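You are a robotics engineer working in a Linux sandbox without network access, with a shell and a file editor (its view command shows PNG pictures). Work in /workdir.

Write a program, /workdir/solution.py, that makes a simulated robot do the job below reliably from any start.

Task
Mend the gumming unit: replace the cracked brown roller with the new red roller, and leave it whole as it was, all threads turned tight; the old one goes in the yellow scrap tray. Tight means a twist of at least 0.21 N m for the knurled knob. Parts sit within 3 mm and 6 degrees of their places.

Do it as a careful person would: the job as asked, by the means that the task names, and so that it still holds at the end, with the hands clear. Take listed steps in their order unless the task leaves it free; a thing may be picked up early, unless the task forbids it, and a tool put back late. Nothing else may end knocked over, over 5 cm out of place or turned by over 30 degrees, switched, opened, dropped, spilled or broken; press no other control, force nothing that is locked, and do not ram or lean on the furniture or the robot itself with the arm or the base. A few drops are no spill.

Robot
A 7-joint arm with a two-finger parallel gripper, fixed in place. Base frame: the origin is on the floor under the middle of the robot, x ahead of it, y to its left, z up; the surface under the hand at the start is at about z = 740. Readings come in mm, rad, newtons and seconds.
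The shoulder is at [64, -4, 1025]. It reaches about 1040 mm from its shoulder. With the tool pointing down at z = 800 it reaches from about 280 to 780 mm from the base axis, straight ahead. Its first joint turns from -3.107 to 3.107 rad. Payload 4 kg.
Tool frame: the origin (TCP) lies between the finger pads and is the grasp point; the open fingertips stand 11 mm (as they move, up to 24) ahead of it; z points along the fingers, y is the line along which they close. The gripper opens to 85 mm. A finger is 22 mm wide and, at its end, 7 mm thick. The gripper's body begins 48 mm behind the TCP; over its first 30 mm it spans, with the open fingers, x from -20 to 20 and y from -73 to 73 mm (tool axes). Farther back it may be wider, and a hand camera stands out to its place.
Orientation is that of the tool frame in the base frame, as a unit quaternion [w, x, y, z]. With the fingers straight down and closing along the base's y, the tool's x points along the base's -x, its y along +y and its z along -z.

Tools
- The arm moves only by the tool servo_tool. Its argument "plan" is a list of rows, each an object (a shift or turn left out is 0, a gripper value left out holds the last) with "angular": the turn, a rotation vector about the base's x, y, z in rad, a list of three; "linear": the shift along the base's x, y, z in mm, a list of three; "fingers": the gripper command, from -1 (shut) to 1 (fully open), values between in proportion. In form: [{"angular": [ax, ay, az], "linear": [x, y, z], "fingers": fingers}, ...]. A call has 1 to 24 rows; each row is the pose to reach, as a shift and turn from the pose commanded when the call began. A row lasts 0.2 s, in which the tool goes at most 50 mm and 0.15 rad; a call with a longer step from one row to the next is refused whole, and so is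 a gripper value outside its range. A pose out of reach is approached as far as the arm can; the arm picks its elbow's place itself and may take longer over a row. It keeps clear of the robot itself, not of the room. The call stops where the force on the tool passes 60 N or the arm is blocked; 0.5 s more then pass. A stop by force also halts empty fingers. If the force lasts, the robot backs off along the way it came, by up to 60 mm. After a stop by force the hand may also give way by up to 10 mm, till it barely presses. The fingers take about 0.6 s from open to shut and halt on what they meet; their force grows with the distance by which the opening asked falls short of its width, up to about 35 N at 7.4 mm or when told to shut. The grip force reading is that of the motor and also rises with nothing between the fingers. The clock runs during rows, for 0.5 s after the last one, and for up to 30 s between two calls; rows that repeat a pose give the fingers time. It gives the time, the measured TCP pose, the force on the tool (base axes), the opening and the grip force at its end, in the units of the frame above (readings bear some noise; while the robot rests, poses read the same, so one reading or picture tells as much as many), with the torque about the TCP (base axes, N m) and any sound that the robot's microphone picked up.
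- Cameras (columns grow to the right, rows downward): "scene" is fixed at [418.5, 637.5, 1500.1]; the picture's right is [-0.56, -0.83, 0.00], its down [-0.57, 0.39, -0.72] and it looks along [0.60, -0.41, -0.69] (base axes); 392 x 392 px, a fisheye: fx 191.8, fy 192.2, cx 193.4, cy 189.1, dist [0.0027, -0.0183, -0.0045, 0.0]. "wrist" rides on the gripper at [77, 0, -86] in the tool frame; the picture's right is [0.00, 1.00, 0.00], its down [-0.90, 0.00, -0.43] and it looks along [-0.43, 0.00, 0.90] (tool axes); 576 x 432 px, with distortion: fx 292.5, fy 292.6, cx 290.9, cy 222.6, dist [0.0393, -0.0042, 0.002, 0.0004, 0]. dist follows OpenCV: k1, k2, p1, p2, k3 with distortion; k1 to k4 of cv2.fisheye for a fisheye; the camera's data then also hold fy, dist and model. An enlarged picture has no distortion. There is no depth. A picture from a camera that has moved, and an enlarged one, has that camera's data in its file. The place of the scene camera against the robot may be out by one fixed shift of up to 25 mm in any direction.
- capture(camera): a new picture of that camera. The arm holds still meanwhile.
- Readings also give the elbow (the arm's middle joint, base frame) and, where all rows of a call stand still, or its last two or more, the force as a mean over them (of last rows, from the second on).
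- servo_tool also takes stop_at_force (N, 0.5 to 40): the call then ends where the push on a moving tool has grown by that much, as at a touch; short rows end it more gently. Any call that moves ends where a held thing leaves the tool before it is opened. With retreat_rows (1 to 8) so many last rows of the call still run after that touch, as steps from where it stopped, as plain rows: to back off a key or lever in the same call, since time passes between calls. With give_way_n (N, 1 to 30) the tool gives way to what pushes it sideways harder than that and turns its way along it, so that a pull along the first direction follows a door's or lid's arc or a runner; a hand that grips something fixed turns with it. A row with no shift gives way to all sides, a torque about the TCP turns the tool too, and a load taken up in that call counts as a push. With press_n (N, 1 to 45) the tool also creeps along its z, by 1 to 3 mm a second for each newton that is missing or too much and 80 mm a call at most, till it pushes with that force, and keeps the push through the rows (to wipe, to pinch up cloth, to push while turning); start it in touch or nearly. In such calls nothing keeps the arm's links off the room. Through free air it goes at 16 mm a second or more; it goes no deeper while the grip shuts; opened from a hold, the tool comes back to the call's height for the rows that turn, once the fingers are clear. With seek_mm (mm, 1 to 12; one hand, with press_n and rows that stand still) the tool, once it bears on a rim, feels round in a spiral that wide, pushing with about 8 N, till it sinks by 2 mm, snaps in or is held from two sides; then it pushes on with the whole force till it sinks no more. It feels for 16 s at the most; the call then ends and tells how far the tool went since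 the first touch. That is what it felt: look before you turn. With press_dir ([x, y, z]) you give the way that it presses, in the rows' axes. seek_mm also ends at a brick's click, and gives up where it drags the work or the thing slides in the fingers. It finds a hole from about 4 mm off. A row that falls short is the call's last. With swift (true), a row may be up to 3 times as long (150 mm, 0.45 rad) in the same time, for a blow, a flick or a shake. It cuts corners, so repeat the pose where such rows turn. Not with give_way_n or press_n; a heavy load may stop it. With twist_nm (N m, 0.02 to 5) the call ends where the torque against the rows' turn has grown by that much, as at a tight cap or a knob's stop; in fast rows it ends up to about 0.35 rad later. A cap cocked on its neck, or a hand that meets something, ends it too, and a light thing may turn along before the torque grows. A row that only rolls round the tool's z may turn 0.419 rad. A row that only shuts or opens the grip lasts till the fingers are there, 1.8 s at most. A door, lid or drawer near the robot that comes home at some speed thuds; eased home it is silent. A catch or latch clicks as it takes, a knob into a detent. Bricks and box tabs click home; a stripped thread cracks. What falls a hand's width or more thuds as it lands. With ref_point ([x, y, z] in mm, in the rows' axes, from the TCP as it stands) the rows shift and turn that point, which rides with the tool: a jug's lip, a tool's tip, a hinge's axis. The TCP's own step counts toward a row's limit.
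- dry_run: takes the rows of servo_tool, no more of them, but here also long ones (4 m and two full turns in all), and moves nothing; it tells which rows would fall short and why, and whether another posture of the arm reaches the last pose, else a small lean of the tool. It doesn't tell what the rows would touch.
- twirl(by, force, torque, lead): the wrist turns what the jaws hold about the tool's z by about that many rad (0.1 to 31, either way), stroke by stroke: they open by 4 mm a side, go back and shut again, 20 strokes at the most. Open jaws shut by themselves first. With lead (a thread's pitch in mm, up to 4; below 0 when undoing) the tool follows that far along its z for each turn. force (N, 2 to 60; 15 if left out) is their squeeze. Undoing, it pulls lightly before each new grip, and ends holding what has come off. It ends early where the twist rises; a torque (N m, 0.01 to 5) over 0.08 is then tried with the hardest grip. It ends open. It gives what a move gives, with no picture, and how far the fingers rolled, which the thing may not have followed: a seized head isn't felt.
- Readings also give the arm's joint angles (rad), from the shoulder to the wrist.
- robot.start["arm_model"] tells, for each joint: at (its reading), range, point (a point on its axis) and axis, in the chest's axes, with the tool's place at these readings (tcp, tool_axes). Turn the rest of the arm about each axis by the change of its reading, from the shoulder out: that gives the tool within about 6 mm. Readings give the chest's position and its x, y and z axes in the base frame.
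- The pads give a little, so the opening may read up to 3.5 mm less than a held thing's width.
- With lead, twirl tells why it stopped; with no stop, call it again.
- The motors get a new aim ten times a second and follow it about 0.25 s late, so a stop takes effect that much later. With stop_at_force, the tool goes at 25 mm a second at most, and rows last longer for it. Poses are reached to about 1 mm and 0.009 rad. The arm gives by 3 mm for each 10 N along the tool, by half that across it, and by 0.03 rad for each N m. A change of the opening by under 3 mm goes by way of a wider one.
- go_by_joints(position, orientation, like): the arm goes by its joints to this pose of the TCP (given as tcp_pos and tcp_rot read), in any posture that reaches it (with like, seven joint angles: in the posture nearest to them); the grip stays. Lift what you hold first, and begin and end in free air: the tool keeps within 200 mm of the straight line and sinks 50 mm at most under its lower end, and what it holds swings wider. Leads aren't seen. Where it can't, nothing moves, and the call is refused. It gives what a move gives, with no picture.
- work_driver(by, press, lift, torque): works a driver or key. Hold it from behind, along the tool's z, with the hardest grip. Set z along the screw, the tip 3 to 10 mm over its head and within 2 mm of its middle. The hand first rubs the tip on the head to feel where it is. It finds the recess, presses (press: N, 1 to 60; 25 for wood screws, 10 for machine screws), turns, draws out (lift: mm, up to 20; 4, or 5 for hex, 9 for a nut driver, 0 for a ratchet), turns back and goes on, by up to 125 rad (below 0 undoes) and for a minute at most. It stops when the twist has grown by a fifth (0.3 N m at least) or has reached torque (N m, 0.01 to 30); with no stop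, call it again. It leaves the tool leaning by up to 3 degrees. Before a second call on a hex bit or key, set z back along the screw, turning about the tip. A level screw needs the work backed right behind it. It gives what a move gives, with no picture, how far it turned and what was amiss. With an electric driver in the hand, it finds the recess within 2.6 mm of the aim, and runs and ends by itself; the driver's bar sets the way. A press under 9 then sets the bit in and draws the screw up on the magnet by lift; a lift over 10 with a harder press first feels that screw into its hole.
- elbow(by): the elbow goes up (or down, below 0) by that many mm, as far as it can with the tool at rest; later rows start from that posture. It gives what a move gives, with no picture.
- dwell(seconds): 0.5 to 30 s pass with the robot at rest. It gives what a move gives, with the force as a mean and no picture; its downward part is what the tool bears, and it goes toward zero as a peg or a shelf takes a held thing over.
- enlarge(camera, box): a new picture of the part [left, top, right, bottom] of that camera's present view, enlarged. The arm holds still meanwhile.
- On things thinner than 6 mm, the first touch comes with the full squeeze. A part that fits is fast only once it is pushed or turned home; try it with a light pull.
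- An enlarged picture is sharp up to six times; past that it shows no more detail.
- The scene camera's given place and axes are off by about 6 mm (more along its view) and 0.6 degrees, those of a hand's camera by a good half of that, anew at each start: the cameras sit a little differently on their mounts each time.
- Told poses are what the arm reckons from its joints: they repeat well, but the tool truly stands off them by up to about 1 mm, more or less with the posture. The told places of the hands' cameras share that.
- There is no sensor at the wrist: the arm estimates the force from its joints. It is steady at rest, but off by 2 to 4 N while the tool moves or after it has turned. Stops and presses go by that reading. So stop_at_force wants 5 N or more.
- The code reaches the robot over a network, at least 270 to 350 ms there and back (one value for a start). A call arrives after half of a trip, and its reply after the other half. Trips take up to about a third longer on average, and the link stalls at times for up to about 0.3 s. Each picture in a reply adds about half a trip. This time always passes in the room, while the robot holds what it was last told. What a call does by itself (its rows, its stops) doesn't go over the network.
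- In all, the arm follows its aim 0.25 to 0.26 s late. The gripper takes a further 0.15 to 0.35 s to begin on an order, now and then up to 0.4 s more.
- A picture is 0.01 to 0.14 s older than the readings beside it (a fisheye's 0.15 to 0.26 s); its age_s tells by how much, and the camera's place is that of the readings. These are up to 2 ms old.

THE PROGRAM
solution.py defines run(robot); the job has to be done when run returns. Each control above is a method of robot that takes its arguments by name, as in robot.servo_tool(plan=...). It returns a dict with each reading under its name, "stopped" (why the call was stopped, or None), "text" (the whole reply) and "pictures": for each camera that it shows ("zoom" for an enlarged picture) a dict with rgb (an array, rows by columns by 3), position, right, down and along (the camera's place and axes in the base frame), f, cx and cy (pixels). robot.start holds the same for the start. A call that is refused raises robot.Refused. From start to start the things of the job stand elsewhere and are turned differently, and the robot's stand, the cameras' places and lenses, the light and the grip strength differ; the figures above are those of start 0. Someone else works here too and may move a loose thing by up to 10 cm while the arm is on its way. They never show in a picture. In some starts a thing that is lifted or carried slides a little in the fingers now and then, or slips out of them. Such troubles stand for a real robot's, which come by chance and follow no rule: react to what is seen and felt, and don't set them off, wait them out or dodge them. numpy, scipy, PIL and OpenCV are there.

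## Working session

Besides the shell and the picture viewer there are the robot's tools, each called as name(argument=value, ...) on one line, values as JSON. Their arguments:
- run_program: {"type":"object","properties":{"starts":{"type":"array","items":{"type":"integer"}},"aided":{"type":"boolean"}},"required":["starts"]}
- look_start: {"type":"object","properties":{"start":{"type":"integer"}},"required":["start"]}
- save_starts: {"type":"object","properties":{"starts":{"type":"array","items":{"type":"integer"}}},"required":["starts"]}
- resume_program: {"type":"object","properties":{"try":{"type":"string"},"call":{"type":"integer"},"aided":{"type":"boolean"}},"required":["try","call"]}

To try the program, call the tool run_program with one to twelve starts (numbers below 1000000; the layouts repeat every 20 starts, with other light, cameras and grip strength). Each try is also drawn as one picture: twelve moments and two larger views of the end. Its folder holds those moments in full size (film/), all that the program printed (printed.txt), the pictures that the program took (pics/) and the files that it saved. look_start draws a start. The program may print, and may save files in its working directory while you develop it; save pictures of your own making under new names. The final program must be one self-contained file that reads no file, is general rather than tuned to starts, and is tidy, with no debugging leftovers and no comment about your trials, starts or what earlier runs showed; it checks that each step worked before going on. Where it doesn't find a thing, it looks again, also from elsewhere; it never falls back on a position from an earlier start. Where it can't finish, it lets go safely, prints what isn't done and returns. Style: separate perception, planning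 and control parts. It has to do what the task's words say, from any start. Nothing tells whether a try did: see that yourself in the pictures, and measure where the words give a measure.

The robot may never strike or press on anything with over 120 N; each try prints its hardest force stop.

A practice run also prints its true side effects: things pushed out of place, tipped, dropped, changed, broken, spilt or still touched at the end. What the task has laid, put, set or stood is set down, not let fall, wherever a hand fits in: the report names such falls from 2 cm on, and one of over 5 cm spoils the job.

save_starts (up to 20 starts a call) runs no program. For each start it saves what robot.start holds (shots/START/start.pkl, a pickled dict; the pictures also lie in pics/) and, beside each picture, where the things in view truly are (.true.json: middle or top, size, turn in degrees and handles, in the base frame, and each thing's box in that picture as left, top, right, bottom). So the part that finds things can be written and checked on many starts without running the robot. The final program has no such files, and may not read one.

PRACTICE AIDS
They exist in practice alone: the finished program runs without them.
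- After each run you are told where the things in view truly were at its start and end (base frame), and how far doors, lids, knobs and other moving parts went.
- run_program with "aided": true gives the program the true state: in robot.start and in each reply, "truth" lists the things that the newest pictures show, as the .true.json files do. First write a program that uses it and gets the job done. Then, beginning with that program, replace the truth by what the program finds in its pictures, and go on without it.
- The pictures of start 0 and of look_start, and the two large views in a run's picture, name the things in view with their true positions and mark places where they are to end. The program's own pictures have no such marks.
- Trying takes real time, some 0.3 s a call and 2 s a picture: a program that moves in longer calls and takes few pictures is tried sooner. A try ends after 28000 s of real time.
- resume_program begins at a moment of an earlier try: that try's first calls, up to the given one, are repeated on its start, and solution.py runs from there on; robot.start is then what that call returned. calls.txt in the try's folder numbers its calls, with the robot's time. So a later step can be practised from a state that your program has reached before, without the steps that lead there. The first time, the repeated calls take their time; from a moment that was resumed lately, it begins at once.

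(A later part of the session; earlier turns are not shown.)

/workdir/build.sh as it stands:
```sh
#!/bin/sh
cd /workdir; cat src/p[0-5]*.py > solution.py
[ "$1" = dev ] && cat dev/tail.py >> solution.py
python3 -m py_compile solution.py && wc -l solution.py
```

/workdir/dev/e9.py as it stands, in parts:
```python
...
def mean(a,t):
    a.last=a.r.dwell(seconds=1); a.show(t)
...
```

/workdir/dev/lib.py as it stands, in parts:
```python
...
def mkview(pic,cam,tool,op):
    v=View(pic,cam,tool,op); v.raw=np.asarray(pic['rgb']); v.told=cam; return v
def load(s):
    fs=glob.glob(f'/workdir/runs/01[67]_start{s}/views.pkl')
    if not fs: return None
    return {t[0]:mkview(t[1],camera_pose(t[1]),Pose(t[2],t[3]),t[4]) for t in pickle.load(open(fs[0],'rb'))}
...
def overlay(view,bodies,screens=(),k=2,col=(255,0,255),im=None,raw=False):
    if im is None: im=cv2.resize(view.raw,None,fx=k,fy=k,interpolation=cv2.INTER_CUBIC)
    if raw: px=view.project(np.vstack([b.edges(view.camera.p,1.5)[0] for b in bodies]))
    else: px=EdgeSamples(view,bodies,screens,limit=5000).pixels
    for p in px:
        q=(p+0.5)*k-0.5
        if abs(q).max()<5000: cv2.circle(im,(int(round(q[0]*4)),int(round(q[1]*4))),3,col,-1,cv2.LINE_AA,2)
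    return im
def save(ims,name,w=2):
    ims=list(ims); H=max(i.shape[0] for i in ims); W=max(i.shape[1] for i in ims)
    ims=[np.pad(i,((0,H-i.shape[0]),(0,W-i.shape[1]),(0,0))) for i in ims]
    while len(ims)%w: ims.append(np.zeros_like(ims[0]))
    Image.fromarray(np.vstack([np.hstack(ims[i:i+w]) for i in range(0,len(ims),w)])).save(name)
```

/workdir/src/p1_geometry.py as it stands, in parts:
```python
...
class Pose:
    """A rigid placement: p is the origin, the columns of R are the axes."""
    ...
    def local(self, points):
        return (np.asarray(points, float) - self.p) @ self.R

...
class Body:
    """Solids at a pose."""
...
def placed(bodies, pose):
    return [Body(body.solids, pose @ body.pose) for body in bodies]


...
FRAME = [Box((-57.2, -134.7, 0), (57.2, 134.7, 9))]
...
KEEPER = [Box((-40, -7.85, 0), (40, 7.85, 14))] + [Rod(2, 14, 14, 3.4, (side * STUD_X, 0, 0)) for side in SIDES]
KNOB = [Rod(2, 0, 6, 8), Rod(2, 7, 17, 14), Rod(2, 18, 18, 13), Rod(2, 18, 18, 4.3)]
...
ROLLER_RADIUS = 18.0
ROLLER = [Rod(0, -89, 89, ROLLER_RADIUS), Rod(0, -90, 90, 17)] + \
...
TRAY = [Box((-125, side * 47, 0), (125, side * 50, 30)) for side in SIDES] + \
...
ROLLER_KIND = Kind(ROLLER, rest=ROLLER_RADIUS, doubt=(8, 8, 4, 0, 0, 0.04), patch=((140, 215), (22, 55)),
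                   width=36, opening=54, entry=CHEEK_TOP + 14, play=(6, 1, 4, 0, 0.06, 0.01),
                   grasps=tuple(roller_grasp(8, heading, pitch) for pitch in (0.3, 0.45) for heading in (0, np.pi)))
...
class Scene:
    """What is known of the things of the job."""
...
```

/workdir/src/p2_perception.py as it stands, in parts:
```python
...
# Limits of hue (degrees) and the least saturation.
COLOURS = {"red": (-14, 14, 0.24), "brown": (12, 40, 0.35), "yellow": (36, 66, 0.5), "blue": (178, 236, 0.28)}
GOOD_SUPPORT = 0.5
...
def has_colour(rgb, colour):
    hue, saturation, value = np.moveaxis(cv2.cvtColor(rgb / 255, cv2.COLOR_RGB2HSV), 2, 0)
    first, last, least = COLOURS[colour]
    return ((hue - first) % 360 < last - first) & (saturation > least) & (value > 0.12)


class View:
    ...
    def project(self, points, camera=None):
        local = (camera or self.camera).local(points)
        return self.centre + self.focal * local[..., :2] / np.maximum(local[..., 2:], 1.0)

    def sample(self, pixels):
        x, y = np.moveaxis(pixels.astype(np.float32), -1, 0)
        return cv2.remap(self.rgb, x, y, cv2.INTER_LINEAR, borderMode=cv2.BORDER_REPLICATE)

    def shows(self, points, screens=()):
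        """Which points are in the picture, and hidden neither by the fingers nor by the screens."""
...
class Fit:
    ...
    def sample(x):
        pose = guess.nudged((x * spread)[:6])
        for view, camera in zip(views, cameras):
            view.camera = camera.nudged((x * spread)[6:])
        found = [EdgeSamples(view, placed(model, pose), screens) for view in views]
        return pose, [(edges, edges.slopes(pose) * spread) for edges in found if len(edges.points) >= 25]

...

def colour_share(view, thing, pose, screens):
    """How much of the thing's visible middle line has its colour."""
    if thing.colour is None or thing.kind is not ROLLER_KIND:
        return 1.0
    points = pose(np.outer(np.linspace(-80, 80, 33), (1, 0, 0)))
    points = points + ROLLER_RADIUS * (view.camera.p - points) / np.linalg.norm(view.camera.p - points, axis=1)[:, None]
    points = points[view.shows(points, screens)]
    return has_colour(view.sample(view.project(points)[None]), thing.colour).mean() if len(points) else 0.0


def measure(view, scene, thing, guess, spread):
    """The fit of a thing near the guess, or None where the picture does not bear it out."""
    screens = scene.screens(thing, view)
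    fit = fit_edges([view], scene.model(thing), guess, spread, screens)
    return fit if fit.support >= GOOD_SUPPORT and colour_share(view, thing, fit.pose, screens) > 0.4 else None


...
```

```bash
cd /workdir && ls runs | tail -8; ls runs/018_start4; cat > dev/vlib.py <<'E'
exec(open('/workdir/dev/lib.py').read())
SOL={'FRAME':FRAME,'ROLLER':ROLLER,'KEEPER':KEEPER,'KNOB':KNOB,'TRAY':TRAY}
def rundir(r):
    return sorted(glob.glob(f'/workdir/runs/{r}'))[-1]
def views(r):
    V=pickle.load(open(rundir(r)+'/views.pkl','rb')); out=[]
    for d in V:
        rgb=cv2.imdecode(d['jpg'],1)[...,::-1].copy()
        v=mkview(dict(rgb=rgb,f=d['f'],cx=d['cx'],cy=d['cy']),Pose(*d['cam']),Pose(*d['tool']),d['opening'])
        v.t=d['t']; v.truth=d['truth']; v.fits=[]
        for f in d['fits']:
            B=lambda bs:[Body(SOL[n],Pose(p,R)) for n,p,R in bs]
            v.fits.append(dict(model=B(f['model']),guess=Pose(*f['guess']),spread=f['spread'],screens=B(f['screens']),pose=Pose(*f['pose']),support=f['support'],name=f['model'][0][0]))
        out.append(v)
    return out
def show(v,k=1.5,label='',fits=True):
    im=cv2.resize(v.raw,None,fx=k,fy=k,interpolation=cv2.INTER_CUBIC)
    if fits:
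        for f,c in zip(v.fits,[(255,0,255),(0,255,255),(255,255,0),(0,0,255),(255,128,0)]*9):
            im=overlay(v,placed(f['model'],f['pose']),f['screens'],k=k,col=c,im=im)
    cv2.putText(im,label+' t%.0f '%v.t+' '.join('%s %.2f'%(f['name'][:3],f['support']) for f in v.fits[:6]),(5,18),0,0.55,(255,255,255),2)
    return im
E
cat > dev/sv.py <<'E'
# usage: sv.py run ids... [-r raw] [-k scale] [-w cols]
exec(open('/workdir/dev/vlib.py').read())
a=sys.argv[1:]; raw='-r' in a; a=[x for x in a if x!='-r']; k=1.3; w=2
if '-k' in a: i=a.index('-k'); k=float(a[i+1]); del a[i:i+2]
if '-w' in a: i=a.index('-w'); w=int(a[i+1]); del a[i:i+2]
ims=[]; V=None
for x in a:
    if '_' in x: V=views(x); r=x
    else: ims.append(show(V[int(x)],k,r.replace('start','')+' v'+x,not raw))
save(ims,'/workdir/dev/o.png',min(w,len(ims)))
E
python3 dev/sv.py 018_start4 30 31 -r; python3 - <<'E'
exec(open('/workdir/dev/vlib.py').read())
V=views('018_start4')
print(len(V))
v=V[30]
for f in v.fits: print(f['name'],f['pose'].p,f['support'])
pose=v.fits[-1]['pose']
points = pose(np.outer(np.linspace(-80, 80, 33), (1, 0, 0)))
points = points + ROLLER_RADIUS * (v.camera.p - points) / np.linalg.norm(v.camera.p - points, axis=1)[:, None]
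rgb=v.sample(v.project(points)[None]); print(np.c_[rgb[0],cv2.cvtColor(rgb/255,cv2.COLOR_RGB2HSV)[0]])
E
```

```text
017_start13
017_start14
017_start15
017_start16
017_start17
017_start18
017_start19
018_start4
calls.txt
film
film.png
log.txt
pics
printed.txt
solution.py
views.pkl
32
FRAME [580.24 -90.23 740.57] 0.8811111111111111
ROLLER [580.17 -90.26 777.9 ] 0.8951048951048951
[[150.42 126.29  97.45  32.67   0.35   0.59]
 [134.31 109.2   96.66  19.99   0.28   0.53]
 [137.64 115.65 104.04  20.73   0.24   0.54]
 [130.06 112.9  105.81  17.54   0.19   0.51]
 [147.39 125.4  112.69  21.98   0.24   0.58]
 [145.63 126.55 115.74  21.71   0.21   0.57]
 [147.03 129.19 119.34  21.34   0.19   0.58]
 [132.48 118.48 111.55  19.87   0.16   0.52]
 [127.3  116.4  110.85  20.23   0.13   0.5 ]
 [128.81 114.52 107.55  19.66   0.17   0.51]
 [133.35 116.92 107.62  21.68   0.19   0.52]
 [137.57 125.99  98.37  42.28   0.28   0.54]
 [113.54  97.16  87.43  22.37   0.23   0.45]
 [ 90.84  79.14  74.7   16.51   0.18   0.36]
 [ 97.41  82.51  75.05  20.02   0.23   0.38]
 [ 85.31  70.33  62.75  20.16   0.26   0.33]
 [ 90.64  69.22  59.27  19.03   0.35   0.36]
 [150.95 132.36  92.14  41.03   0.39   0.59]
 [104.08  77.35  59.75  23.83   0.43   0.41]
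 [105.71  80.83  65.71  22.68   0.38   0.41]
 [ 99.35  81.2   71.08  21.47   0.28   0.39]
 [121.92 100.9   88.33  22.47   0.28   0.48]
 [132.35 113.01 101.43  22.46   0.23   0.52]
 [142.21 122.81 113.68  19.2    0.2    0.56]
 [141.7  122.86 113.51  19.9    0.2    0.56]
 [144.91 125.67 115.87  20.25   0.2    0.57]
 [141.82 123.69 114.92  19.56   0.19   0.56]
 [132.91 115.11 107.21  18.44   0.19   0.52]
 [137.87 115.79 104.66  20.12   0.24   0.54]
 [132.65 109.01  98.63  18.31   0.26   0.52]
 [115.26  94.5   86.36  16.9    0.25   0.45]
 [142.81 120.25  91.48  33.63   0.36   0.56]
 [125.73 109.25  84.95  35.76   0.32   0.49]]
```

View /workdir/dev/o.png

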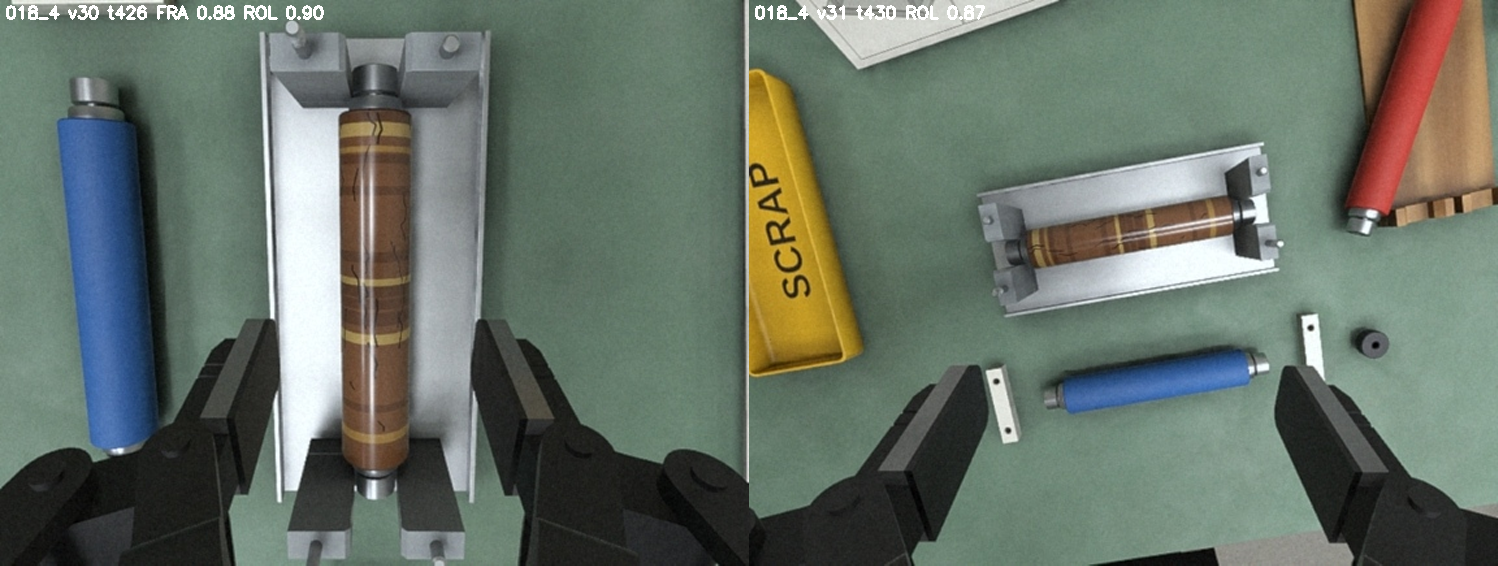

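```bash
cd /workdir && python3 - <<'E'
import re
p='src/p2_perception.py'; s=open(p).read()
a=s.index('def colour_share'); b=s.index('def measure')
s=s[:a]+'''def colour_share(view, thing, pose, screens):
    """How much of a roller's visible side has its colour."""
    if thing.kind is not ROLLER_KIND:
        return 1.0
    eye = pose.local(view.camera.p)
    angles = np.arctan2(eye[2], eye[1]) + np.linspace(-0.8, 0.8, 7)
    points = pose([(x, ROLLER_RADIUS * np.cos(angle), ROLLER_RADIUS * np.sin(angle))
                   for x in np.linspace(-80, 80, 21) for angle in angles])
    points = points[view.shows(points, screens)]
    return has_colour(view.sample(view.project(points)[None]), thing.colour).mean() if len(points) else 0.0


'''+s[b:]
s=s.replace('"brown": (12, 40, 0.35)','"brown": (12, 46, 0.24)')
open(p,'w').write(s)
E
python3 - <<'E'
exec(open('/workdir/dev/vlib.py').read())
V=views('018_start4'); S=Scene()
for i in (30,31):
    v=V[i]; f=v.fits[-1]
    for t in (S.old,S.new,S.upper): print(i,t.name,colour_share(v,t,f['pose'],[]))
E
./build.sh dev; grep -n "take off the blue\|ATTEMPT" runs/018_start4/log.txt; tail -20 runs/018_start4/calls.txt | cut -c1-200
```

```text
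30 brown roller 0.8707482993197279
30 red roller 0.0
30 blue roller 0.0
31 brown roller 0.8639455782312925
31 red roller 0.0
31 blue roller 0.0
1357 solution.py
1:   0.0 ATTEMPT find the unit, the red roller and the tray
25:  44.3 ATTEMPT take off the left knob
73: 181.3 ATTEMPT take off the right knob
120: 317.8 ATTEMPT take off the left keeper
147: 349.5 ATTEMPT take off the right keeper
174: 381.2 ATTEMPT take off the blue roller
205: 418.3 ATTEMPT put the brown roller in the scrap tray
149 405.8 s enlarge
150 407.1 s servo_tool
151 409.3 s servo_tool
152 412.1 s servo_tool
153 414.0 s servo_tool
154 415.2 s servo_tool
155 416.9 s servo_tool
156 418.3 s servo_tool
157 418.6 s enlarge
158 423.7 s servo_tool
159 425.6 s servo_tool
160 426.0 s enlarge
161 430.4 s servo_tool
162 430.7 s enlarge
163 432.5 s servo_tool
164 433.8 s servo_tool
165 435.2 s servo_tool
166 436.6 s servo_tool
167 437.9 s servo_tool
168 439.0 s servo_tool
```

run_program(starts=[4,10,3,0,13,17], aided=true)

```text
start 4: the program ran to its end; ended at 461 s after 186 calls; force stops 0; side effects: none; picture: runs/019_start4/film.png
truly, at the start (base frame, mm): red roller middle [644.0, -346.0, 764.0], turned -25.0 degrees; blue roller middle [580.0, -90.0, 814.0], turned -90.0 degrees; bearing keeper middle [580.0, 15.0, 833.0], turned -90.0 degrees; bearing keeper middle [580.0, -195.0, 833.0], turned -90.0 degrees; knurled knob middle [553.0, 15.0, 849.0], turned -90.0 degrees; knurled knob middle [553.0, -195.0, 849.0], turned -90.0 degrees; cracked brown roller middle [580.0, -90.0, 778.0], turned -90.0 degrees; scrap top [640.0, 250.0, 744.0], turned -90.0 degrees; roller frame middle [580.0, -90.0, 796.0], turned -90.0 degrees
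truly, at the end (base frame, mm): red roller middle [644.0, -346.0, 764.0], turned -25.0 degrees; blue roller middle [580.0, -90.0, 814.0], turned -90.0 degrees; bearing keeper middle [580.0, 15.0, 833.0], turned -90.0 degrees; bearing keeper middle [580.0, -195.0, 833.0], turned -90.0 degrees; knurled knob middle [429.0, 129.0, 749.0], turned 0.0 degrees; knurled knob middle [387.0, -349.0, 753.0], turned 42.0 degrees; cracked brown roller middle [580.0, -90.0, 778.0], turned -90.0 degrees; roller frame middle [580.0, -90.0, 796.0], turned -90.0 degrees; roller cradle middle [661.0, -384.0, 755.0], turned 2.0 degrees
take off the right knob: it slipped out of the fingers
take off the right knob: it is never where it was seen
take off the right knob: it is never where it was seen
take off the right knob: it is never where it was seen
take off the right knob: it is never where it was seen
Not done: take off the right knob; take off the left keeper; take off the right keeper; take off the blue roller; put the brown roller in the scrap tray; fit the red roller; fit the blue roller; fit the right keeper; fit the left keeper; fit the right knob; fit the left knob

start 10: the program ran to its end; ended at 223 s after 100 calls; force stops 0; side effects: none; picture: runs/019_start10/film.png
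truly, at the start (base frame, mm): red roller middle [640.0, -198.0, 758.0], turned -3.0 degrees; blue roller middle [630.0, -40.0, 814.0], turned -90.0 degrees; bearing keeper middle [630.0, 65.0, 833.0], turned -90.0 degrees; bearing keeper middle [630.0, -145.0, 833.0], turned -90.0 degrees; knurled knob middle [603.0, 65.0, 849.0], turned -90.0 degrees; knurled knob middle [603.0, -145.0, 849.0], turned -90.0 degrees; cracked brown roller middle [630.0, -40.0, 778.0], turned -90.0 degrees; scrap top [638.0, 163.0, 744.0], turned -90.0 degrees; yellow scrap tray middle [638.0, 163.0, 755.0], turned -90.0 degrees
truly, at the end (base frame, mm): red roller middle [640.0, -198.0, 758.0], turned -3.0 degrees; blue roller middle [630.0, -40.0, 814.0], turned -90.0 degrees; bearing keeper middle [630.0, 65.0, 833.0], turned -90.0 degrees; bearing keeper middle [630.0, -145.0, 833.0], turned -90.0 degrees; knurled knob middle [603.0, 65.0, 849.0], turned -90.0 degrees; knurled knob middle [603.0, -145.0, 849.0], turned -90.0 degrees; cracked brown roller middle [630.0, -40.0, 778.0], turned -90.0 degrees; scrap top [638.0, 163.0, 744.0], turned -90.0 degrees; roller frame middle [630.0, -40.0, 796.0], turned -90.0 degrees; yellow scrap tray middle [638.0, 163.0, 755.0], turned -90.0 degrees; roller cradle middle [672.0, -310.0, 755.0], turned 12.0 degrees; roller leaflet middle [926.0, -91.0, 873.0], turned -94.0 degrees
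find the unit, the red roller and the tray: there is no room for the hand
find the unit, the red roller and the tray: there is no room for the hand
find the unit, the red roller and the tray: there is no room for the hand
find the unit, the red roller and the tray: there is no room for the hand
find the unit, the red roller and the tray: there is no room for the hand
Not done: find the unit, the red roller and the tray; take off the left knob; take off the right knob; take off the left keeper; take off the right keeper; take off the blue roller; put the brown roller in the scrap tray; fit the red roller; fit the blue roller; fit the right keeper; fit the left keeper; fit the right knob; fit the left knob

start 3: the program ran to its end; ended at 1003 s after 358 calls; force stops 0; side effects: none; picture: runs/019_start3/film.png
truly, at the start (base frame, mm): red roller middle [671.0, -299.0, 764.0], turned -132.0 degrees; blue roller middle [680.0, 10.0, 814.0], turned -90.0 degrees; bearing keeper middle [680.0, 115.0, 833.0], turned -90.0 degrees; bearing keeper middle [680.0, -95.0, 833.0], turned -90.0 degrees; knurled knob middle [653.0, 115.0, 849.0], turned -90.0 degrees; knurled knob middle [653.0, -95.0, 849.0], turned -90.0 degrees; cracked brown roller middle [680.0, 10.0, 778.0], turned -90.0 degrees; scrap top [740.0, 350.0, 744.0], turned -90.0 degrees
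truly, at the end (base frame, mm): red roller middle [679.0, 9.0, 778.0], turned -90.0 degrees; blue roller middle [679.0, 10.0, 814.0], turned -90.0 degrees; bearing keeper middle [679.0, 115.0, 833.0], turned -90.0 degrees; bearing keeper middle [679.0, -95.0, 833.0], turned -90.0 degrees; knurled knob middle [652.0, 115.0, 849.0], turned -135.0 degrees; knurled knob middle [652.0, -95.0, 849.0], turned -117.0 degrees; cracked brown roller middle [736.0, 350.0, 762.0], turned 0.0 degrees; scrap top [740.0, 350.0, 744.0], turned -90.0 degrees; roller frame middle [679.0, 10.0, 796.0], turned -90.0 degrees; yellow scrap tray middle [740.0, 350.0, 755.0], turned -90.0 degrees; roller leaflet middle [1004.0, 66.0, 873.0], turned -89.0 degrees
fit the right keeper: it has shifted too far in the fingers
The unit is mended.

start 0: the program ran to its end; ended at 964 s after 353 calls; force stops 0; side effects: none; picture: runs/019_start0/film.png
truly, at the start (base frame, mm): red roller middle [413.0, -92.0, 758.0], turned -79.0 degrees; blue roller middle [580.0, -40.0, 814.0], turned -90.0 degrees; bearing keeper middle [580.0, 65.0, 833.0], turned -90.0 degrees; bearing keeper middle [580.0, -145.0, 833.0], turned -90.0 degrees; knurled knob middle [553.0, -145.0, 849.0], turned -90.0 degrees; cracked brown roller middle [580.0, -40.0, 778.0], turned -90.0 degrees; scrap top [640.0, 300.0, 744.0], turned -90.0 degrees; bench scale tare button middle [19.0, 427.0, 919.0], slid to -0.0 (shut 0.0, open 2.0)
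truly, at the end (base frame, mm): red roller middle [580.0, -39.0, 778.0], turned -90.0 degrees; blue roller middle [580.0, -39.0, 814.0], turned -90.0 degrees; bearing keeper middle [579.0, 65.0, 833.0], turned -90.0 degrees; bearing keeper middle [579.0, -144.0, 833.0], turned -90.0 degrees; knurled knob middle [552.0, 65.0, 849.0], turned -143.0 degrees; knurled knob middle [553.0, -145.0, 849.0], turned -22.0 degrees; cracked brown roller middle [639.0, 301.0, 762.0], turned 0.0 degrees; scrap top [640.0, 300.0, 744.0], turned -90.0 degrees; roller frame middle [580.0, -40.0, 796.0], turned -90.0 degrees; yellow scrap tray middle [640.0, 300.0, 755.0], turned -90.0 degrees; roller leaflet middle [872.0, -110.0, 873.0], turned -86.0 degrees
truly, parts that move: bench scale tare button slides from 0 (shut) to 2 (open) mm: -0 at the start, -0 to -0 on the way, -0 at the end
The unit is mended.

start 13: the program crashed; ended at 555 s after 217 calls; force stops 0; side effects: gr worn is still touched; picture: runs/019_start13/film.png
truly, at the start (base frame, mm): red roller middle [731.0, 158.0, 767.0], turned 39.0 degrees; blue roller middle [544.0, 417.0, 814.0], turned -45.0 degrees; bearing keeper middle [470.0, 491.0, 833.0], turned -45.0 degrees; bearing keeper middle [619.0, 343.0, 833.0], turned -45.0 degrees; knurled knob middle [451.0, 472.0, 849.0], turned -45.0 degrees; cracked brown roller middle [544.0, 417.0, 778.0], turned -45.0 degrees; scrap top [346.0, 700.0, 744.0], turned -45.0 degrees; bench scale middle [-283.0, 368.0, 909.0], turned 48.0 degrees
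truly, at the end (base frame, mm): red roller middle [731.0, 158.0, 767.0], turned 39.0 degrees; blue roller middle [438.0, 312.0, 758.0], turned -45.0 degrees; bearing keeper middle [325.0, 424.0, 747.0], turned -45.0 degrees; bearing keeper middle [594.0, 212.0, 747.0], turned -45.0 degrees; knurled knob middle [289.0, 473.0, 749.0], turned 60.0 degrees; knurled knob middle [481.0, 184.0, 749.0], turned 78.0 degrees; cracked brown roller middle [479.0, 354.0, 1146.0], turned -135.0 degrees; scrap top [345.0, 698.0, 744.0], turned -45.0 degrees; roller frame middle [544.0, 417.0, 796.0], turned -45.0 degrees
put the brown roller in the scrap tray: something lies in its way
put the brown roller in the scrap tray: something lies in its way
put the brown roller in the scrap tray: something lies in its way
put the brown roller in the scrap tray: something lies in its way
put the brown roller in the scrap tray: something lies in its way
Traceback (most recent call last):
  File "solution.py", line 1356, in run
    try: _run0(_R(robot))
         ~~~~~^^^^^^^^^^^
  File "solution.py", line 1306, in run
    job.withdraw()
    ~~~~~~~~~~~~^^
  File "solution.py", line 1296, in withdraw
    self.attempt("lay down what is held", partial(self.park, self.scene.held))
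    ~~~~~~~~~~~~^^^^^^^^^^^^^^^^^^^^^^^^^^^^^^^^^^^^^^^^^^^^^^^^^^^^^^^^^^^^^^
  File "solution.py", line 1345, in f
    try: o=g(s,*a,**k)
           ~^^^^^^^^^^
  File "solution.py", line 1287, in attempt
    step()
    ~~~~^^
  File "solution.py", line 1211, in park
    part.spot = choose_spot(self.scene, part, self.eyes.survey())
                ~~~~~~~~~~~^^^^^^^^^^^^^^^^^^^^^^^^^^^^^^^^^^^^^^
  File "solution.py", line 727, in choose_spot
    pose = Pose.level((0, 0, 0), ahead.yaw + yaw if rank else scene.pose_of(part).yaw)
                                                              ^^^^^^^^^^^^^^^^^^^^^^^
AttributeError: 'NoneType' object has no attribute 'yaw'

start 17: the program ran to its end; ended at 952 s after 345 calls; force stops 0; side effects: none; picture: runs/019_start17/film.png
truly, at the start (base frame, mm): red roller middle [489.0, -60.0, 758.0], turned -63.0 degrees; blue roller middle [630.0, -40.0, 814.0], turned -90.0 degrees; bearing keeper middle [630.0, 65.0, 833.0], turned -90.0 degrees; bearing keeper middle [630.0, -145.0, 833.0], turned -90.0 degrees; knurled knob middle [603.0, 65.0, 849.0], turned -90.0 degrees; knurled knob middle [603.0, -145.0, 849.0], turned -90.0 degrees; cracked brown roller middle [630.0, -40.0, 778.0], turned -90.0 degrees; scrap top [690.0, 300.0, 744.0], turned -90.0 degrees; roller frame middle [630.0, -40.0, 796.0], turned -90.0 degrees
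truly, at the end (base frame, mm): red roller middle [629.0, -39.0, 778.0], turned -90.0 degrees; blue roller middle [629.0, -39.0, 814.0], turned -90.0 degrees; bearing keeper middle [629.0, 66.0, 833.0], turned -90.0 degrees; bearing keeper middle [629.0, -144.0, 833.0], turned -90.0 degrees; knurled knob middle [602.0, 65.0, 849.0], turned -133.0 degrees; knurled knob middle [602.0, -145.0, 849.0], turned -26.0 degrees; cracked brown roller middle [689.0, 301.0, 762.0], turned 180.0 degrees; scrap top [690.0, 300.0, 744.0], turned -90.0 degrees; roller frame middle [629.0, -40.0, 796.0], turned -90.0 degrees; yellow scrap tray middle [690.0, 300.0, 755.0], turned -90.0 degrees; roller leaflet middle [945.0, -67.0, 873.0], turned -94.0 degrees
The unit is mended.
```

```bash
cd /workdir && grep -n "TROUBLE\|ATTEMPT" runs/019_start4/log.txt | head; echo; awk '/take off the right knob/{f=1} f' runs/019_start4/log.txt | sed -n '28,75p' | cut -c1-260
```

```text
1:   0.0 ATTEMPT find the unit, the red roller and the tray
25:  44.1 ATTEMPT take off the left knob
73: 186.5 ATTEMPT take off the right knob
113: 317.1 TROUBLE in lower it slipped out of the fingers
156: 353.5 TROUBLE in take it is never where it was seen
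191: 388.2 TROUBLE in take it is never where it was seen
224: 422.6 TROUBLE in take it is never where it was seen
259: 457.3 TROUBLE in take it is never where it was seen

 292.1   > servo 12 [0. 0. 0.] [0.  0.  4.7]  -> [553.0, -194.6, 873.9] F [2.2, 5.5, 0.4] Mz -0.11 w 27.5 j3/7 -1.162 2.353 
 298.9   > servo 17 [0.  0.  0.7] [-0.  -0.  -4.7]  -> [553.2, -195.1, 874.2] F [1.5, 1.5, -0.1] Mz 0.06 w 27.5 j3/7 1.175 -1.025 
 303.3   > servo 12 [0. 0. 0.] [0.  0.  4.7]  -> [552.9, -194.9, 874.4] F [0.5, 5.7, -0.3] Mz -0.06 w 27.5 j3/7 -1.248 2.313 
 304.8   > servo 3 [0.  0.  3.9] [ 0. -0.  0.] {'stop_at_force': 6} -> [552.6, -195.2, 877.8] F [1.2, 0.5, -0.5] Mz 0.01 w 27.5 j3/7 -1.246 2.309 
 306.6   > servo 5 [ 0.   0.  16.9] [0. 0. 0.] {'stop_at_force': 12} -> [553.5, -195.6, 894.6] F [1.1, 1.0, -1.9] Mz 0.05 w 27.5 j3/7 -1.257 2.327 
 307.7   > servo 1 [0.  0.  9.9] [0. 0. 0.]  -> [553.4, -195.7, 904.8] F [0.5, 0.6, -3.0] Mz 0.05 w 27.5 j3/7 -1.264 2.337 
 307.7 ALIGN right knob
 312.7   > servo 21 [-122.2 -115.4    0. ] [-0.   -0.   -2.64]  -> [430.8, -311.1, 904.9] F [-1.8, -2.4, 1.3] Mz 0.0 w 26.9 j3/7 -0.74 0.29 
 312.7   fit v15 KNOB sup 0.89 at [ 430.33 -311.77  877.32] yaw 0.003 d [0.22 0.13 0.3 ] r[ 0.  7. -0.] 
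 312.7 GRIP [-0.42 -0.13 27.19] r[3142.    0.   11.] aim-pose [-0.02  0.1   0.07] r[3. 1. 0.]
 312.7 LOWER
 314.3   > servo 1 [-0.4 -0.1  0. ] [-0.   -0.01  0.  ]  -> [430.6, -310.8, 904.6] F [-2.1, -2.4, 0.0] Mz 0.17 w 26.9 j3/7 -0.738 0.284 
 317.1   > servo 8 [   0.     0.  -125.4] [-0.  0. -0.]  -> [430.0, -310.7, 779.7] F [-2.4, -2.1, 0.3] Mz -0.04 w 0.0 j3/7 -0.607 0.169 ['stopped in row 8: the held thing left the tool; the commanded pose is now the measured one']
 317.1 TROUBLE in lower it slipped out of the fingers
 317.1 RECOVER
 318.8   > servo 2 [0. 0. 0.] [0. 0. 0.]  -> [430.0, -310.7, 779.7] F [-2.0, -2.5, 0.4] Mz -0.03 w 29.9 j3/7 -0.609 0.169 
 320.8   > servo 5 [  0.    0.  125.3] [0. 0. 0.]  -> [430.2, -311.0, 905.2] F [-2.0, -2.3, -1.5] Mz 0.01 w 29.9 j3/7 -0.744 0.291 
 320.8 SURVEY
 323.7   > servo 10 [ 64.6 220.3 250.6] [ 0.   -0.29 -0.  ]  -> [494.8, -90.3, 1155.7] F [-1.3, -2.9, -0.8] Mz 0.05 w 85.2 j3/7 -0.986 0.087 
 323.7   fit v16 FRAME sup 0.77 at [580.03 -90.14 740.88] yaw 0.003 d [0.04 0.21 0.19] r[0. 0. 2.] 
 323.7 TAKE right knob
 327.6   > servo 10 [ -64.2 -220.2 -250.7] [ 0.12  0.28 -0.78]  -> [430.2, -311.3, 904.2] F [-1.2, -2.4, -0.9] Mz 0.1 w 42.0 j3/7 -0.59 -0.41 
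 327.6   fit v17 KNOB sup 0.00 at [ 431.42 -308.76  740.58] yaw 0.004 d [0.93 1.8  0.01] r[0. 0. 0.] 
 327.6 SEARCH right knob
 330.4   > servo 6 [-38.5  32.6 130.3] [-0.2  -0.22  0.08]  -> [391.7, -277.8, 1034.4] F [-1.6, -1.7, 0.0] Mz 0.09 w 85.2 j3/7 -0.716 -0.159 
 330.4   fit v18 KNOB sup 0.83 at [ 385.31 -347.63  737.58] yaw 0.004 d [-2.69 -1.55 -2.99] r[0. 0. 0.] 
 330.4   fit v18 KNOB sup 0.00 at [ 560.46 -300.81  741.54] yaw 0.004 d [ 0.97 -0.24  0.97] r[0. 0. 0.] 
 330.4   fit v18 KNOB sup 0.65 at [ 553.25 -382.88  741.09] yaw 0.004 d [0.76 1.69 0.52] r[0. 0. 0.] 
 330.4   fit v18 KNOB sup 0.69 at [ 551.72 -338.15  738.94] yaw 0.004 d [-0.77  0.92 -1.64] r[0. 0. 0.] 
 330.4   fit v18 KNOB sup 0.67 at [ 554.65 -401.    736.54] yaw 0.004 d [ 2.16  1.07 -4.04] r[0. 0. 0.] 
 330.4   fit v18 KNOB sup 0.64 at [ 559.01 -437.32  738.5 ] yaw 0.004 d [ 3.02 -0.26 -2.08] r[0. 0. 0.] 
 333.7   > servo 6 [  -6.5  -69.5 -129.9] [ 0.2   0.22 -0.08]  -> [385.4, -347.8, 905.0] F [-3.5, -1.5, 0.1] Mz -0.01 w 42.3 j3/7 -0.592 -0.283 
 333.7   fit v19 KNOB sup 0.36 at [ 386.12 -349.31  737.68] yaw 0.004 d [ 0.81 -1.68  0.09] r[0. 0. 0.] 
 333.7 SEARCH right knob
 336.4   > servo 6 [-34.4  36.8 130.1] [-0.22 -0.21 -0.04]  -> [351.0, -310.3, 1035.0] F [-2.1, -3.5, -0.4] Mz 0.27 w 85.2 j3/7 -0.684 -0.133 
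 336.4   fit v20 KNOB sup 0.73 at [ 385.27 -347.57  737.66] yaw 0.004 d [ 0.46  0.55 -2.92] r[0. 0. 0.] 
 336.4   fit v20 KNOB sup 0.36 at [ 393.42 -367.45  740.32] yaw 0.004 d [ 1.61  1.67 -0.25] r[0. 0. 0.] 
 336.4   fit v20 KNOB sup 0.32 at [ 510.42 -219.25  741.05] yaw 0.004 d [ 3.1  -0.63  0.47] r[0. 0. 0.] 
 339.5   > servo 6 [  34.3  -36.9 -130.1] [0.22 0.21 0.04]  -> [385.9, -347.7, 904.7] F [-2.5, -2.5, 1.0] Mz 0.03 w 41.7 j3/7 -0.583 -0.286 
 339.5   fit v21 KNOB sup 0.31 at [ 386.25 -349.25  737.85] yaw 0.004 d [ 0.98 -1.68  0.19] r[0. 0. 0.] 
 339.5 SEARCH right knob
 342.2   > servo 6 [-34.6  36.8 130.2] [-0.22 -0.21 -0.04]  -> [350.8, -311.0, 1034.5] F [-0.6, -1.5, 0.1] Mz 0.06 w 85.2 j3/7 -0.723 -0.131 
 342.2   fit v22 KNOB sup 0.83 at [ 385.5  -347.28  739.97] yaw 0.004 d [ 0.74  0.79 -0.61] r[0. 0. 0.] 
 342.2   fit v22 KNOB sup 0.18 at [ 509.08 -220.14  740.5 ] yaw 0.004 d [-1.69 -1.56 -0.07] r[0. 0. 0.] 
 345.2   > servo 6 [  34.7  -36.4 -129.9] [0.22 0.21 0.04]  -> [385.7, -347.6, 904.9] F [-2.1, -1.7, -0.6] Mz 0.0 w 42.3 j3/7 -0.599 -0.297 
 345.2   fit v23 KNOB sup 0.32 at [ 386.37 -349.49  739.81] yaw 0.004 d [ 0.86 -2.21 -0.16] r[0. 0. 0.] 
 345.2 SEARCH right knob
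 347.9   > servo 6 [-34.5  36.8 130.1] [-0.22 -0.21 -0.04]  -> [350.8, -310.6, 1035.2] F [-3.0, -1.0, -1.4] Mz 0.11 w 85.2 j3/7 -0.738 -0.143 
```

```bash
cd /workdir && awk '/put the brown/{f=1} f' runs/019_start13/log.txt | sed -n '1,45p' | cut -c1-280; echo; grep -v "  >" runs/019_start10/log.txt | head -24 | cut -c1-220
```

```text
 437.6 ATTEMPT put the brown roller in the scrap tray
 437.6 TAKE brown roller
 443.2   > servo 20 [84.4 92.4  0. ] [ 0.08 -0.14  2.62]  -> [524.7, 400.6, 904.3] F [1.0, -0.8, -1.6] Mz 0.02 w 54.0 j3/7 -1.185 0.815 
 445.2   > servo 6 [16.9 18.5  0. ] [0.02 0.01 0.52]  -> [541.8, 419.3, 904.8] F [3.3, -0.9, -1.7] Mz -0.18 w 54.0 j3/7 -1.262 1.435 
 445.2   fit v30 FRAME sup 0.90 at [543.65 417.29 738.99] yaw 0.786 d [ 0.24  0.63 -0.33] r[ 0.  0. -0.] 
 445.2   fit v30 ROLLER sup 0.93 at [543.66 417.09 776.11] yaw 2.357 d [-0.14  0.13 -0.88] r[0. 0. 0.] 
 447.4   > servo 1 [-0.3  0.3  0. ] [0. 0. 0.]  -> [541.8, 419.3, 904.9] F [2.6, -0.7, -2.3] Mz -0.19 w 54.0 j3/7 -1.262 1.433 
 449.1   > servo 4 [  0.    0.  -73.3] [ 0.  0. -0.]  -> [541.3, 419.4, 831.8] F [2.7, 0.6, -1.4] Mz 0.05 w 54.0 j3/7 -1.25 1.428 
 449.1   fit v31 FRAME sup 0.85 at [543.54 417.47 739.31] yaw 0.785 d [0.05 0.2  0.32] r[ 0.  0. -1.] 
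 449.1   fit v31 ROLLER sup 0.89 at [543.55 417.23 776.51] yaw 2.356 d [-0.03  0.03  0.08] r[0. 0. 0.] 
 451.2   > servo 1 [-0.   0.1  0. ] [ 0. -0.  0.]  -> [541.3, 419.4, 831.8] F [1.9, 0.4, -1.7] Mz 0.02 w 54.0 j3/7 -1.25 1.428 
 453.9   > servo 9 [  0.    0.  -44.9] [ 0. -0. -0.] {'stop_at_force': 7} -> [541.6, 419.9, 786.5] F [0.4, -0.8, 1.0] Mz 0.01 w 54.0 j3/7 -1.216 1.445 
 456.0   > servo 2 [0. 0. 0.] [0. 0. 0.]  -> [541.7, 419.5, 786.9] F [0.6, -0.6, 0.7] Mz 0.07 w 36.0 j3/7 -1.216 1.445 
 460.5   > servo 18 [ 0.   0.  68.8] [0. 0. 0.] {'stop_at_force': 12} -> [541.9, 419.7, 855.8] F [-0.5, 1.4, -5.9] Mz -0.27 w 36.0 j3/7 -1.232 1.435 
 461.7   > servo 2 [ 0.   0.  49.3] [0. 0. 0.]  -> [541.6, 419.1, 905.0] F [0.2, 1.4, -6.7] Mz -0.09 w 36.0 j3/7 -1.274 1.421 
 461.7 ALIGN brown roller scrap tray
 465.6   > servo 14 [-190.3  278.9    0. ] [-0.    0.   -1.57]  -> [350.7, 698.5, 904.8] F [-1.4, 1.7, -4.4] Mz -0.16 w 36.0 j3/7 -0.04 -0.627 
 465.6   fit v32 ROLLER sup 0.91 at [348.56 695.76 897.16] yaw 0.794 d [-0.25 -0.41  2.95] r[-0. 31.  7.] 
 465.6   fit v32 TRAY sup 0.84 at [348.13 700.98 740.29] yaw 0.787 d [ 2.82  4.04 -3.38] r[0. 0. 0.] 
 468.1   > servo 3 [-1.   5.1  0.1] [ 0.02 -0.02 -0.01]  -> [350.1, 703.2, 905.4] F [-1.6, 0.2, -4.1] Mz -0.11 w 36.0 j3/7 -0.024 -0.654 
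 468.1   fit v33 ROLLER sup 0.88 at [348.29 700.49 899.39] yaw 0.791 d [-0.35 -0.48  2.06] r[-0. 19.  6.] 
 468.1   fit v33 TRAY sup 0.74 at [344.69 697.51 739.53] yaw 0.786 d [-4.88 -0.02 -0.76] r[ 0.  0. -1.] 
 470.4   > servo 3 [-3.6 -2.9 -0.1] [ 0.01 -0.02 -0.01]  -> [346.7, 700.6, 905.2] F [-2.3, 0.4, -4.6] Mz -0.26 w 36.0 j3/7 -0.007 -0.681 
 470.4   fit v34 ROLLER sup 0.89 at [344.8  697.63 899.23] yaw 0.790 d [0.01 0.01 0.02] r[-0.  0. -0.] 
 470.4   fit v34 TRAY sup 0.78 at [344.62 697.4  739.57] yaw 0.786 d [-0.13 -0.02  0.04] r[ 0.  0. -1.] 
 470.4 GRIP [3.26 0.84 5.5 ] r[3041.  -19.  778.] aim-pose [ 0.26  0.05 -0.01] r[-0. -1. -2.]
 470.4 LOWER
 472.4   > servo 1 [-0.2 -0.2  0. ] [ 0. -0. -0.]  -> [346.6, 700.6, 905.0] F [-2.5, 0.4, -4.0] Mz -0.2 w 36.0 j3/7 -0.007 -0.681 
 474.7   > servo 7 [   0.    0. -102.] [-0. -0.  0.]  -> [346.3, 700.0, 802.6] F [-2.0, 0.8, -3.4] Mz -0.29 w 36.0 j3/7 0.044 -0.761 
 479.7   > servo 24 [  0.    0.1 -38.1] [ 0. -0. -0.] {'stop_at_force': 5} -> [346.5, 700.6, 774.9] F [0.5, -0.7, -1.9] Mz 0.11 w 36.0 j3/7 0.054 -0.773 ["stopped in row 20: the force on the tool changed by as much as was asked; the commanded pose now lies on the row's line, as f
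 481.5   > servo 10 [  0.    0.  -14.8] [ 0. -0. -0.] {'stop_at_force': 5} -> [346.5, 699.8, 774.5] F [0.5, 0.9, -2.2] Mz -0.13 w 36.0 j3/7 0.054 -0.775 ["stopped in row 5: the force on the tool changed by as much as was asked; the commanded pose now lies on the row's line, as fa
 481.5 GAP 7.44
 481.5 RECOVER
 483.5   > servo 5 [  0.    0.  130.5] [0. 0. 0.]  -> [347.3, 700.0, 904.4] F [-1.2, 1.0, -4.9] Mz -0.19 w 36.0 j3/7 0.009 -0.686 
 483.5 ALIGN brown roller scrap tray
 485.0   > servo 3 [0. 0. 0.] [ 0. -0. -0.]  -> [347.1, 700.2, 904.7] F [-1.2, 1.6, -4.8] Mz -0.2 w 36.0 j3/7 0.009 -0.686 
 485.0   fit v35 ROLLER sup 0.89 at [345.02 697.75 898.33] yaw 0.781 d [ 0.22  0.2  -0.88] r[ 0. -7. -3.] 
 485.0   fit v35 TRAY sup 0.67 at [340.32 693.35 739.14] yaw 0.786 d [-5.9   0.18 -0.43] r[ 0.  0. -0.] 
 487.3   > servo 3 [-4.5 -4.3  0.1] [-0.01  0.01  0.  ]  -> [342.3, 696.2, 905.0] F [0.8, 1.2, -6.2] Mz -0.15 w 36.0 j3/7 0.0 -0.679 
 487.3   fit v36 ROLLER sup 0.88 at [340.2  694.08 896.55] yaw 0.785 d [ 0.57  0.39 -1.8 ] r[  0. -13.  -4.] 
 487.3   fit v36 TRAY sup 0.78 at [342.96 695.96 739.3 ] yaw 0.786 d [ 3.71 -0.02  0.16] r[0. 0. 0.] 
 489.7   > servo 3 [2.5 1.9 0. ] [-0.01  0.01  0.  ]  -> [344.2, 698.3, 904.9] F [-1.2, 0.4, -5.6] Mz -0.03 w 36.0 j3/7 -0.007 -0.661 
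 489.7   fit v37 ROLLER sup 0.86 at [342.36 695.59 897.59] yaw 0.787 d [-0.46 -0.24  1.07] r[-0.  5.  2.] 
 489.7   fit v37 TRAY sup 0.79 at [345.93 698.91 739.54] yaw 0.787 d [ 4.18 -0.01  0.25] r[0. 0. 1.] 
 492.1   > servo 3 [3.2 3.3 0. ] [ 0. -0. -0.]  -> [348.0, 701.2, 904.9] F [-0.5, 0.4, -6.8] Mz -0.12 w 36.0 j3/7 -0.005 -0.661 

   0.0 ATTEMPT find the unit, the red roller and the tray
   9.2 SEARCH frame
  13.0   fit v1 FRAME sup 0.74 at [627.24 -36.42 726.66] yaw -0.001 d [  3.92  -2.   -13.34] r[ 0.  0. 36.] 
  13.0   fit v1 FRAME sup 0.69 at [627.25 -36.38 726.66] yaw 3.140 d [ -3.93   1.95 -13.34] r[ 0.  0. 35.] 
  13.0 CALIBRATE
  36.5   fit v2 FRAME sup 0.89 at [629.58 -39.74 738.55] yaw 0.000 d [ 2.34 -3.31 -1.45] r[0. 0. 2.] mount [  2.37  -1.31 -11.24] r[-5.  5. -0.]
  36.5   fit v2 FRAME sup 0.89 at [629.58 -39.73 738.5 ] yaw 0.001 d [ 0.    0.   -0.06] r[0. 0. 0.] mount [-0.01 -0.02  0.05] r[ 0.  0. -0.]
  36.5 SEARCH red roller
  45.2   fit v7 ROLLER sup 0.73 at [ 640.5  -198.1   755.18] yaw 3.080 d [ 1.98  1.76 -5.32] r[ 0.  0. -3.] 
  45.2 SEARCH scrap tray
  47.4   fit v8 TRAY sup 0.68 at [640.32 166.41 735.33] yaw 3.132 d [-1.47 -4.44 -7.16] r[0. 0. 1.] 
  47.4 PULL_FREE red roller
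  47.4 TROUBLE in pull_free there is no room for the hand
  47.4 RECOVER
  52.3 SEARCH frame
  53.8   fit v9 FRAME sup 0.72 at [629.92 -39.93 739.73] yaw 0.002 d [0.84 0.3  1.23] r[  0.   0. -11.] 
  53.8   fit v9 FRAME sup 0.43 at [629.68 -13.85 739.64] yaw -0.001 d [-2.84 -5.15  1.14] r[ 0.  0. 11.] 
  53.8   fit v9 FRAME sup 0.53 at [629.77 -57.08 739.2 ] yaw 0.004 d [-2.66  4.25  0.7 ] r[  0.   0. -33.] 
  53.8   fit v9 FRAME sup 0.42 at [629.56   6.65 738.91] yaw 0.002 d [ 0.4  -5.62  0.41] r[  0.   0. -11.] 
  53.8   fit v9 FRAME sup 0.44 at [629.79 -76.43 740.77] yaw 0.000 d [-2.82  2.27  2.27] r[ 0.  0. 12.] 
  53.8   fit v9 FRAME sup 0.40 at [629.78  39.01 740.12] yaw 0.000 d [-2.79 -1.29  1.62] r[ 0.  0. 12.] 
  53.8 CALIBRATE
  80.6   fit v10 FRAME sup 0.89 at [629.66 -39.9  740.84] yaw -0.000 d [-0.26  0.02  0.84] r[ 0.  0. -2.] mount [ 0.53  0.61 -2.22] r[ 0. -1.  1.]
  80.6   fit v10 FRAME sup 0.88 at [629.66 -39.91 740.88] yaw -0.000 d [-0.   -0.    0.04] r[ 0.  0. -0.] mount [ 0.01  0.01 -0.04] r[-0. -0.  0.]
```

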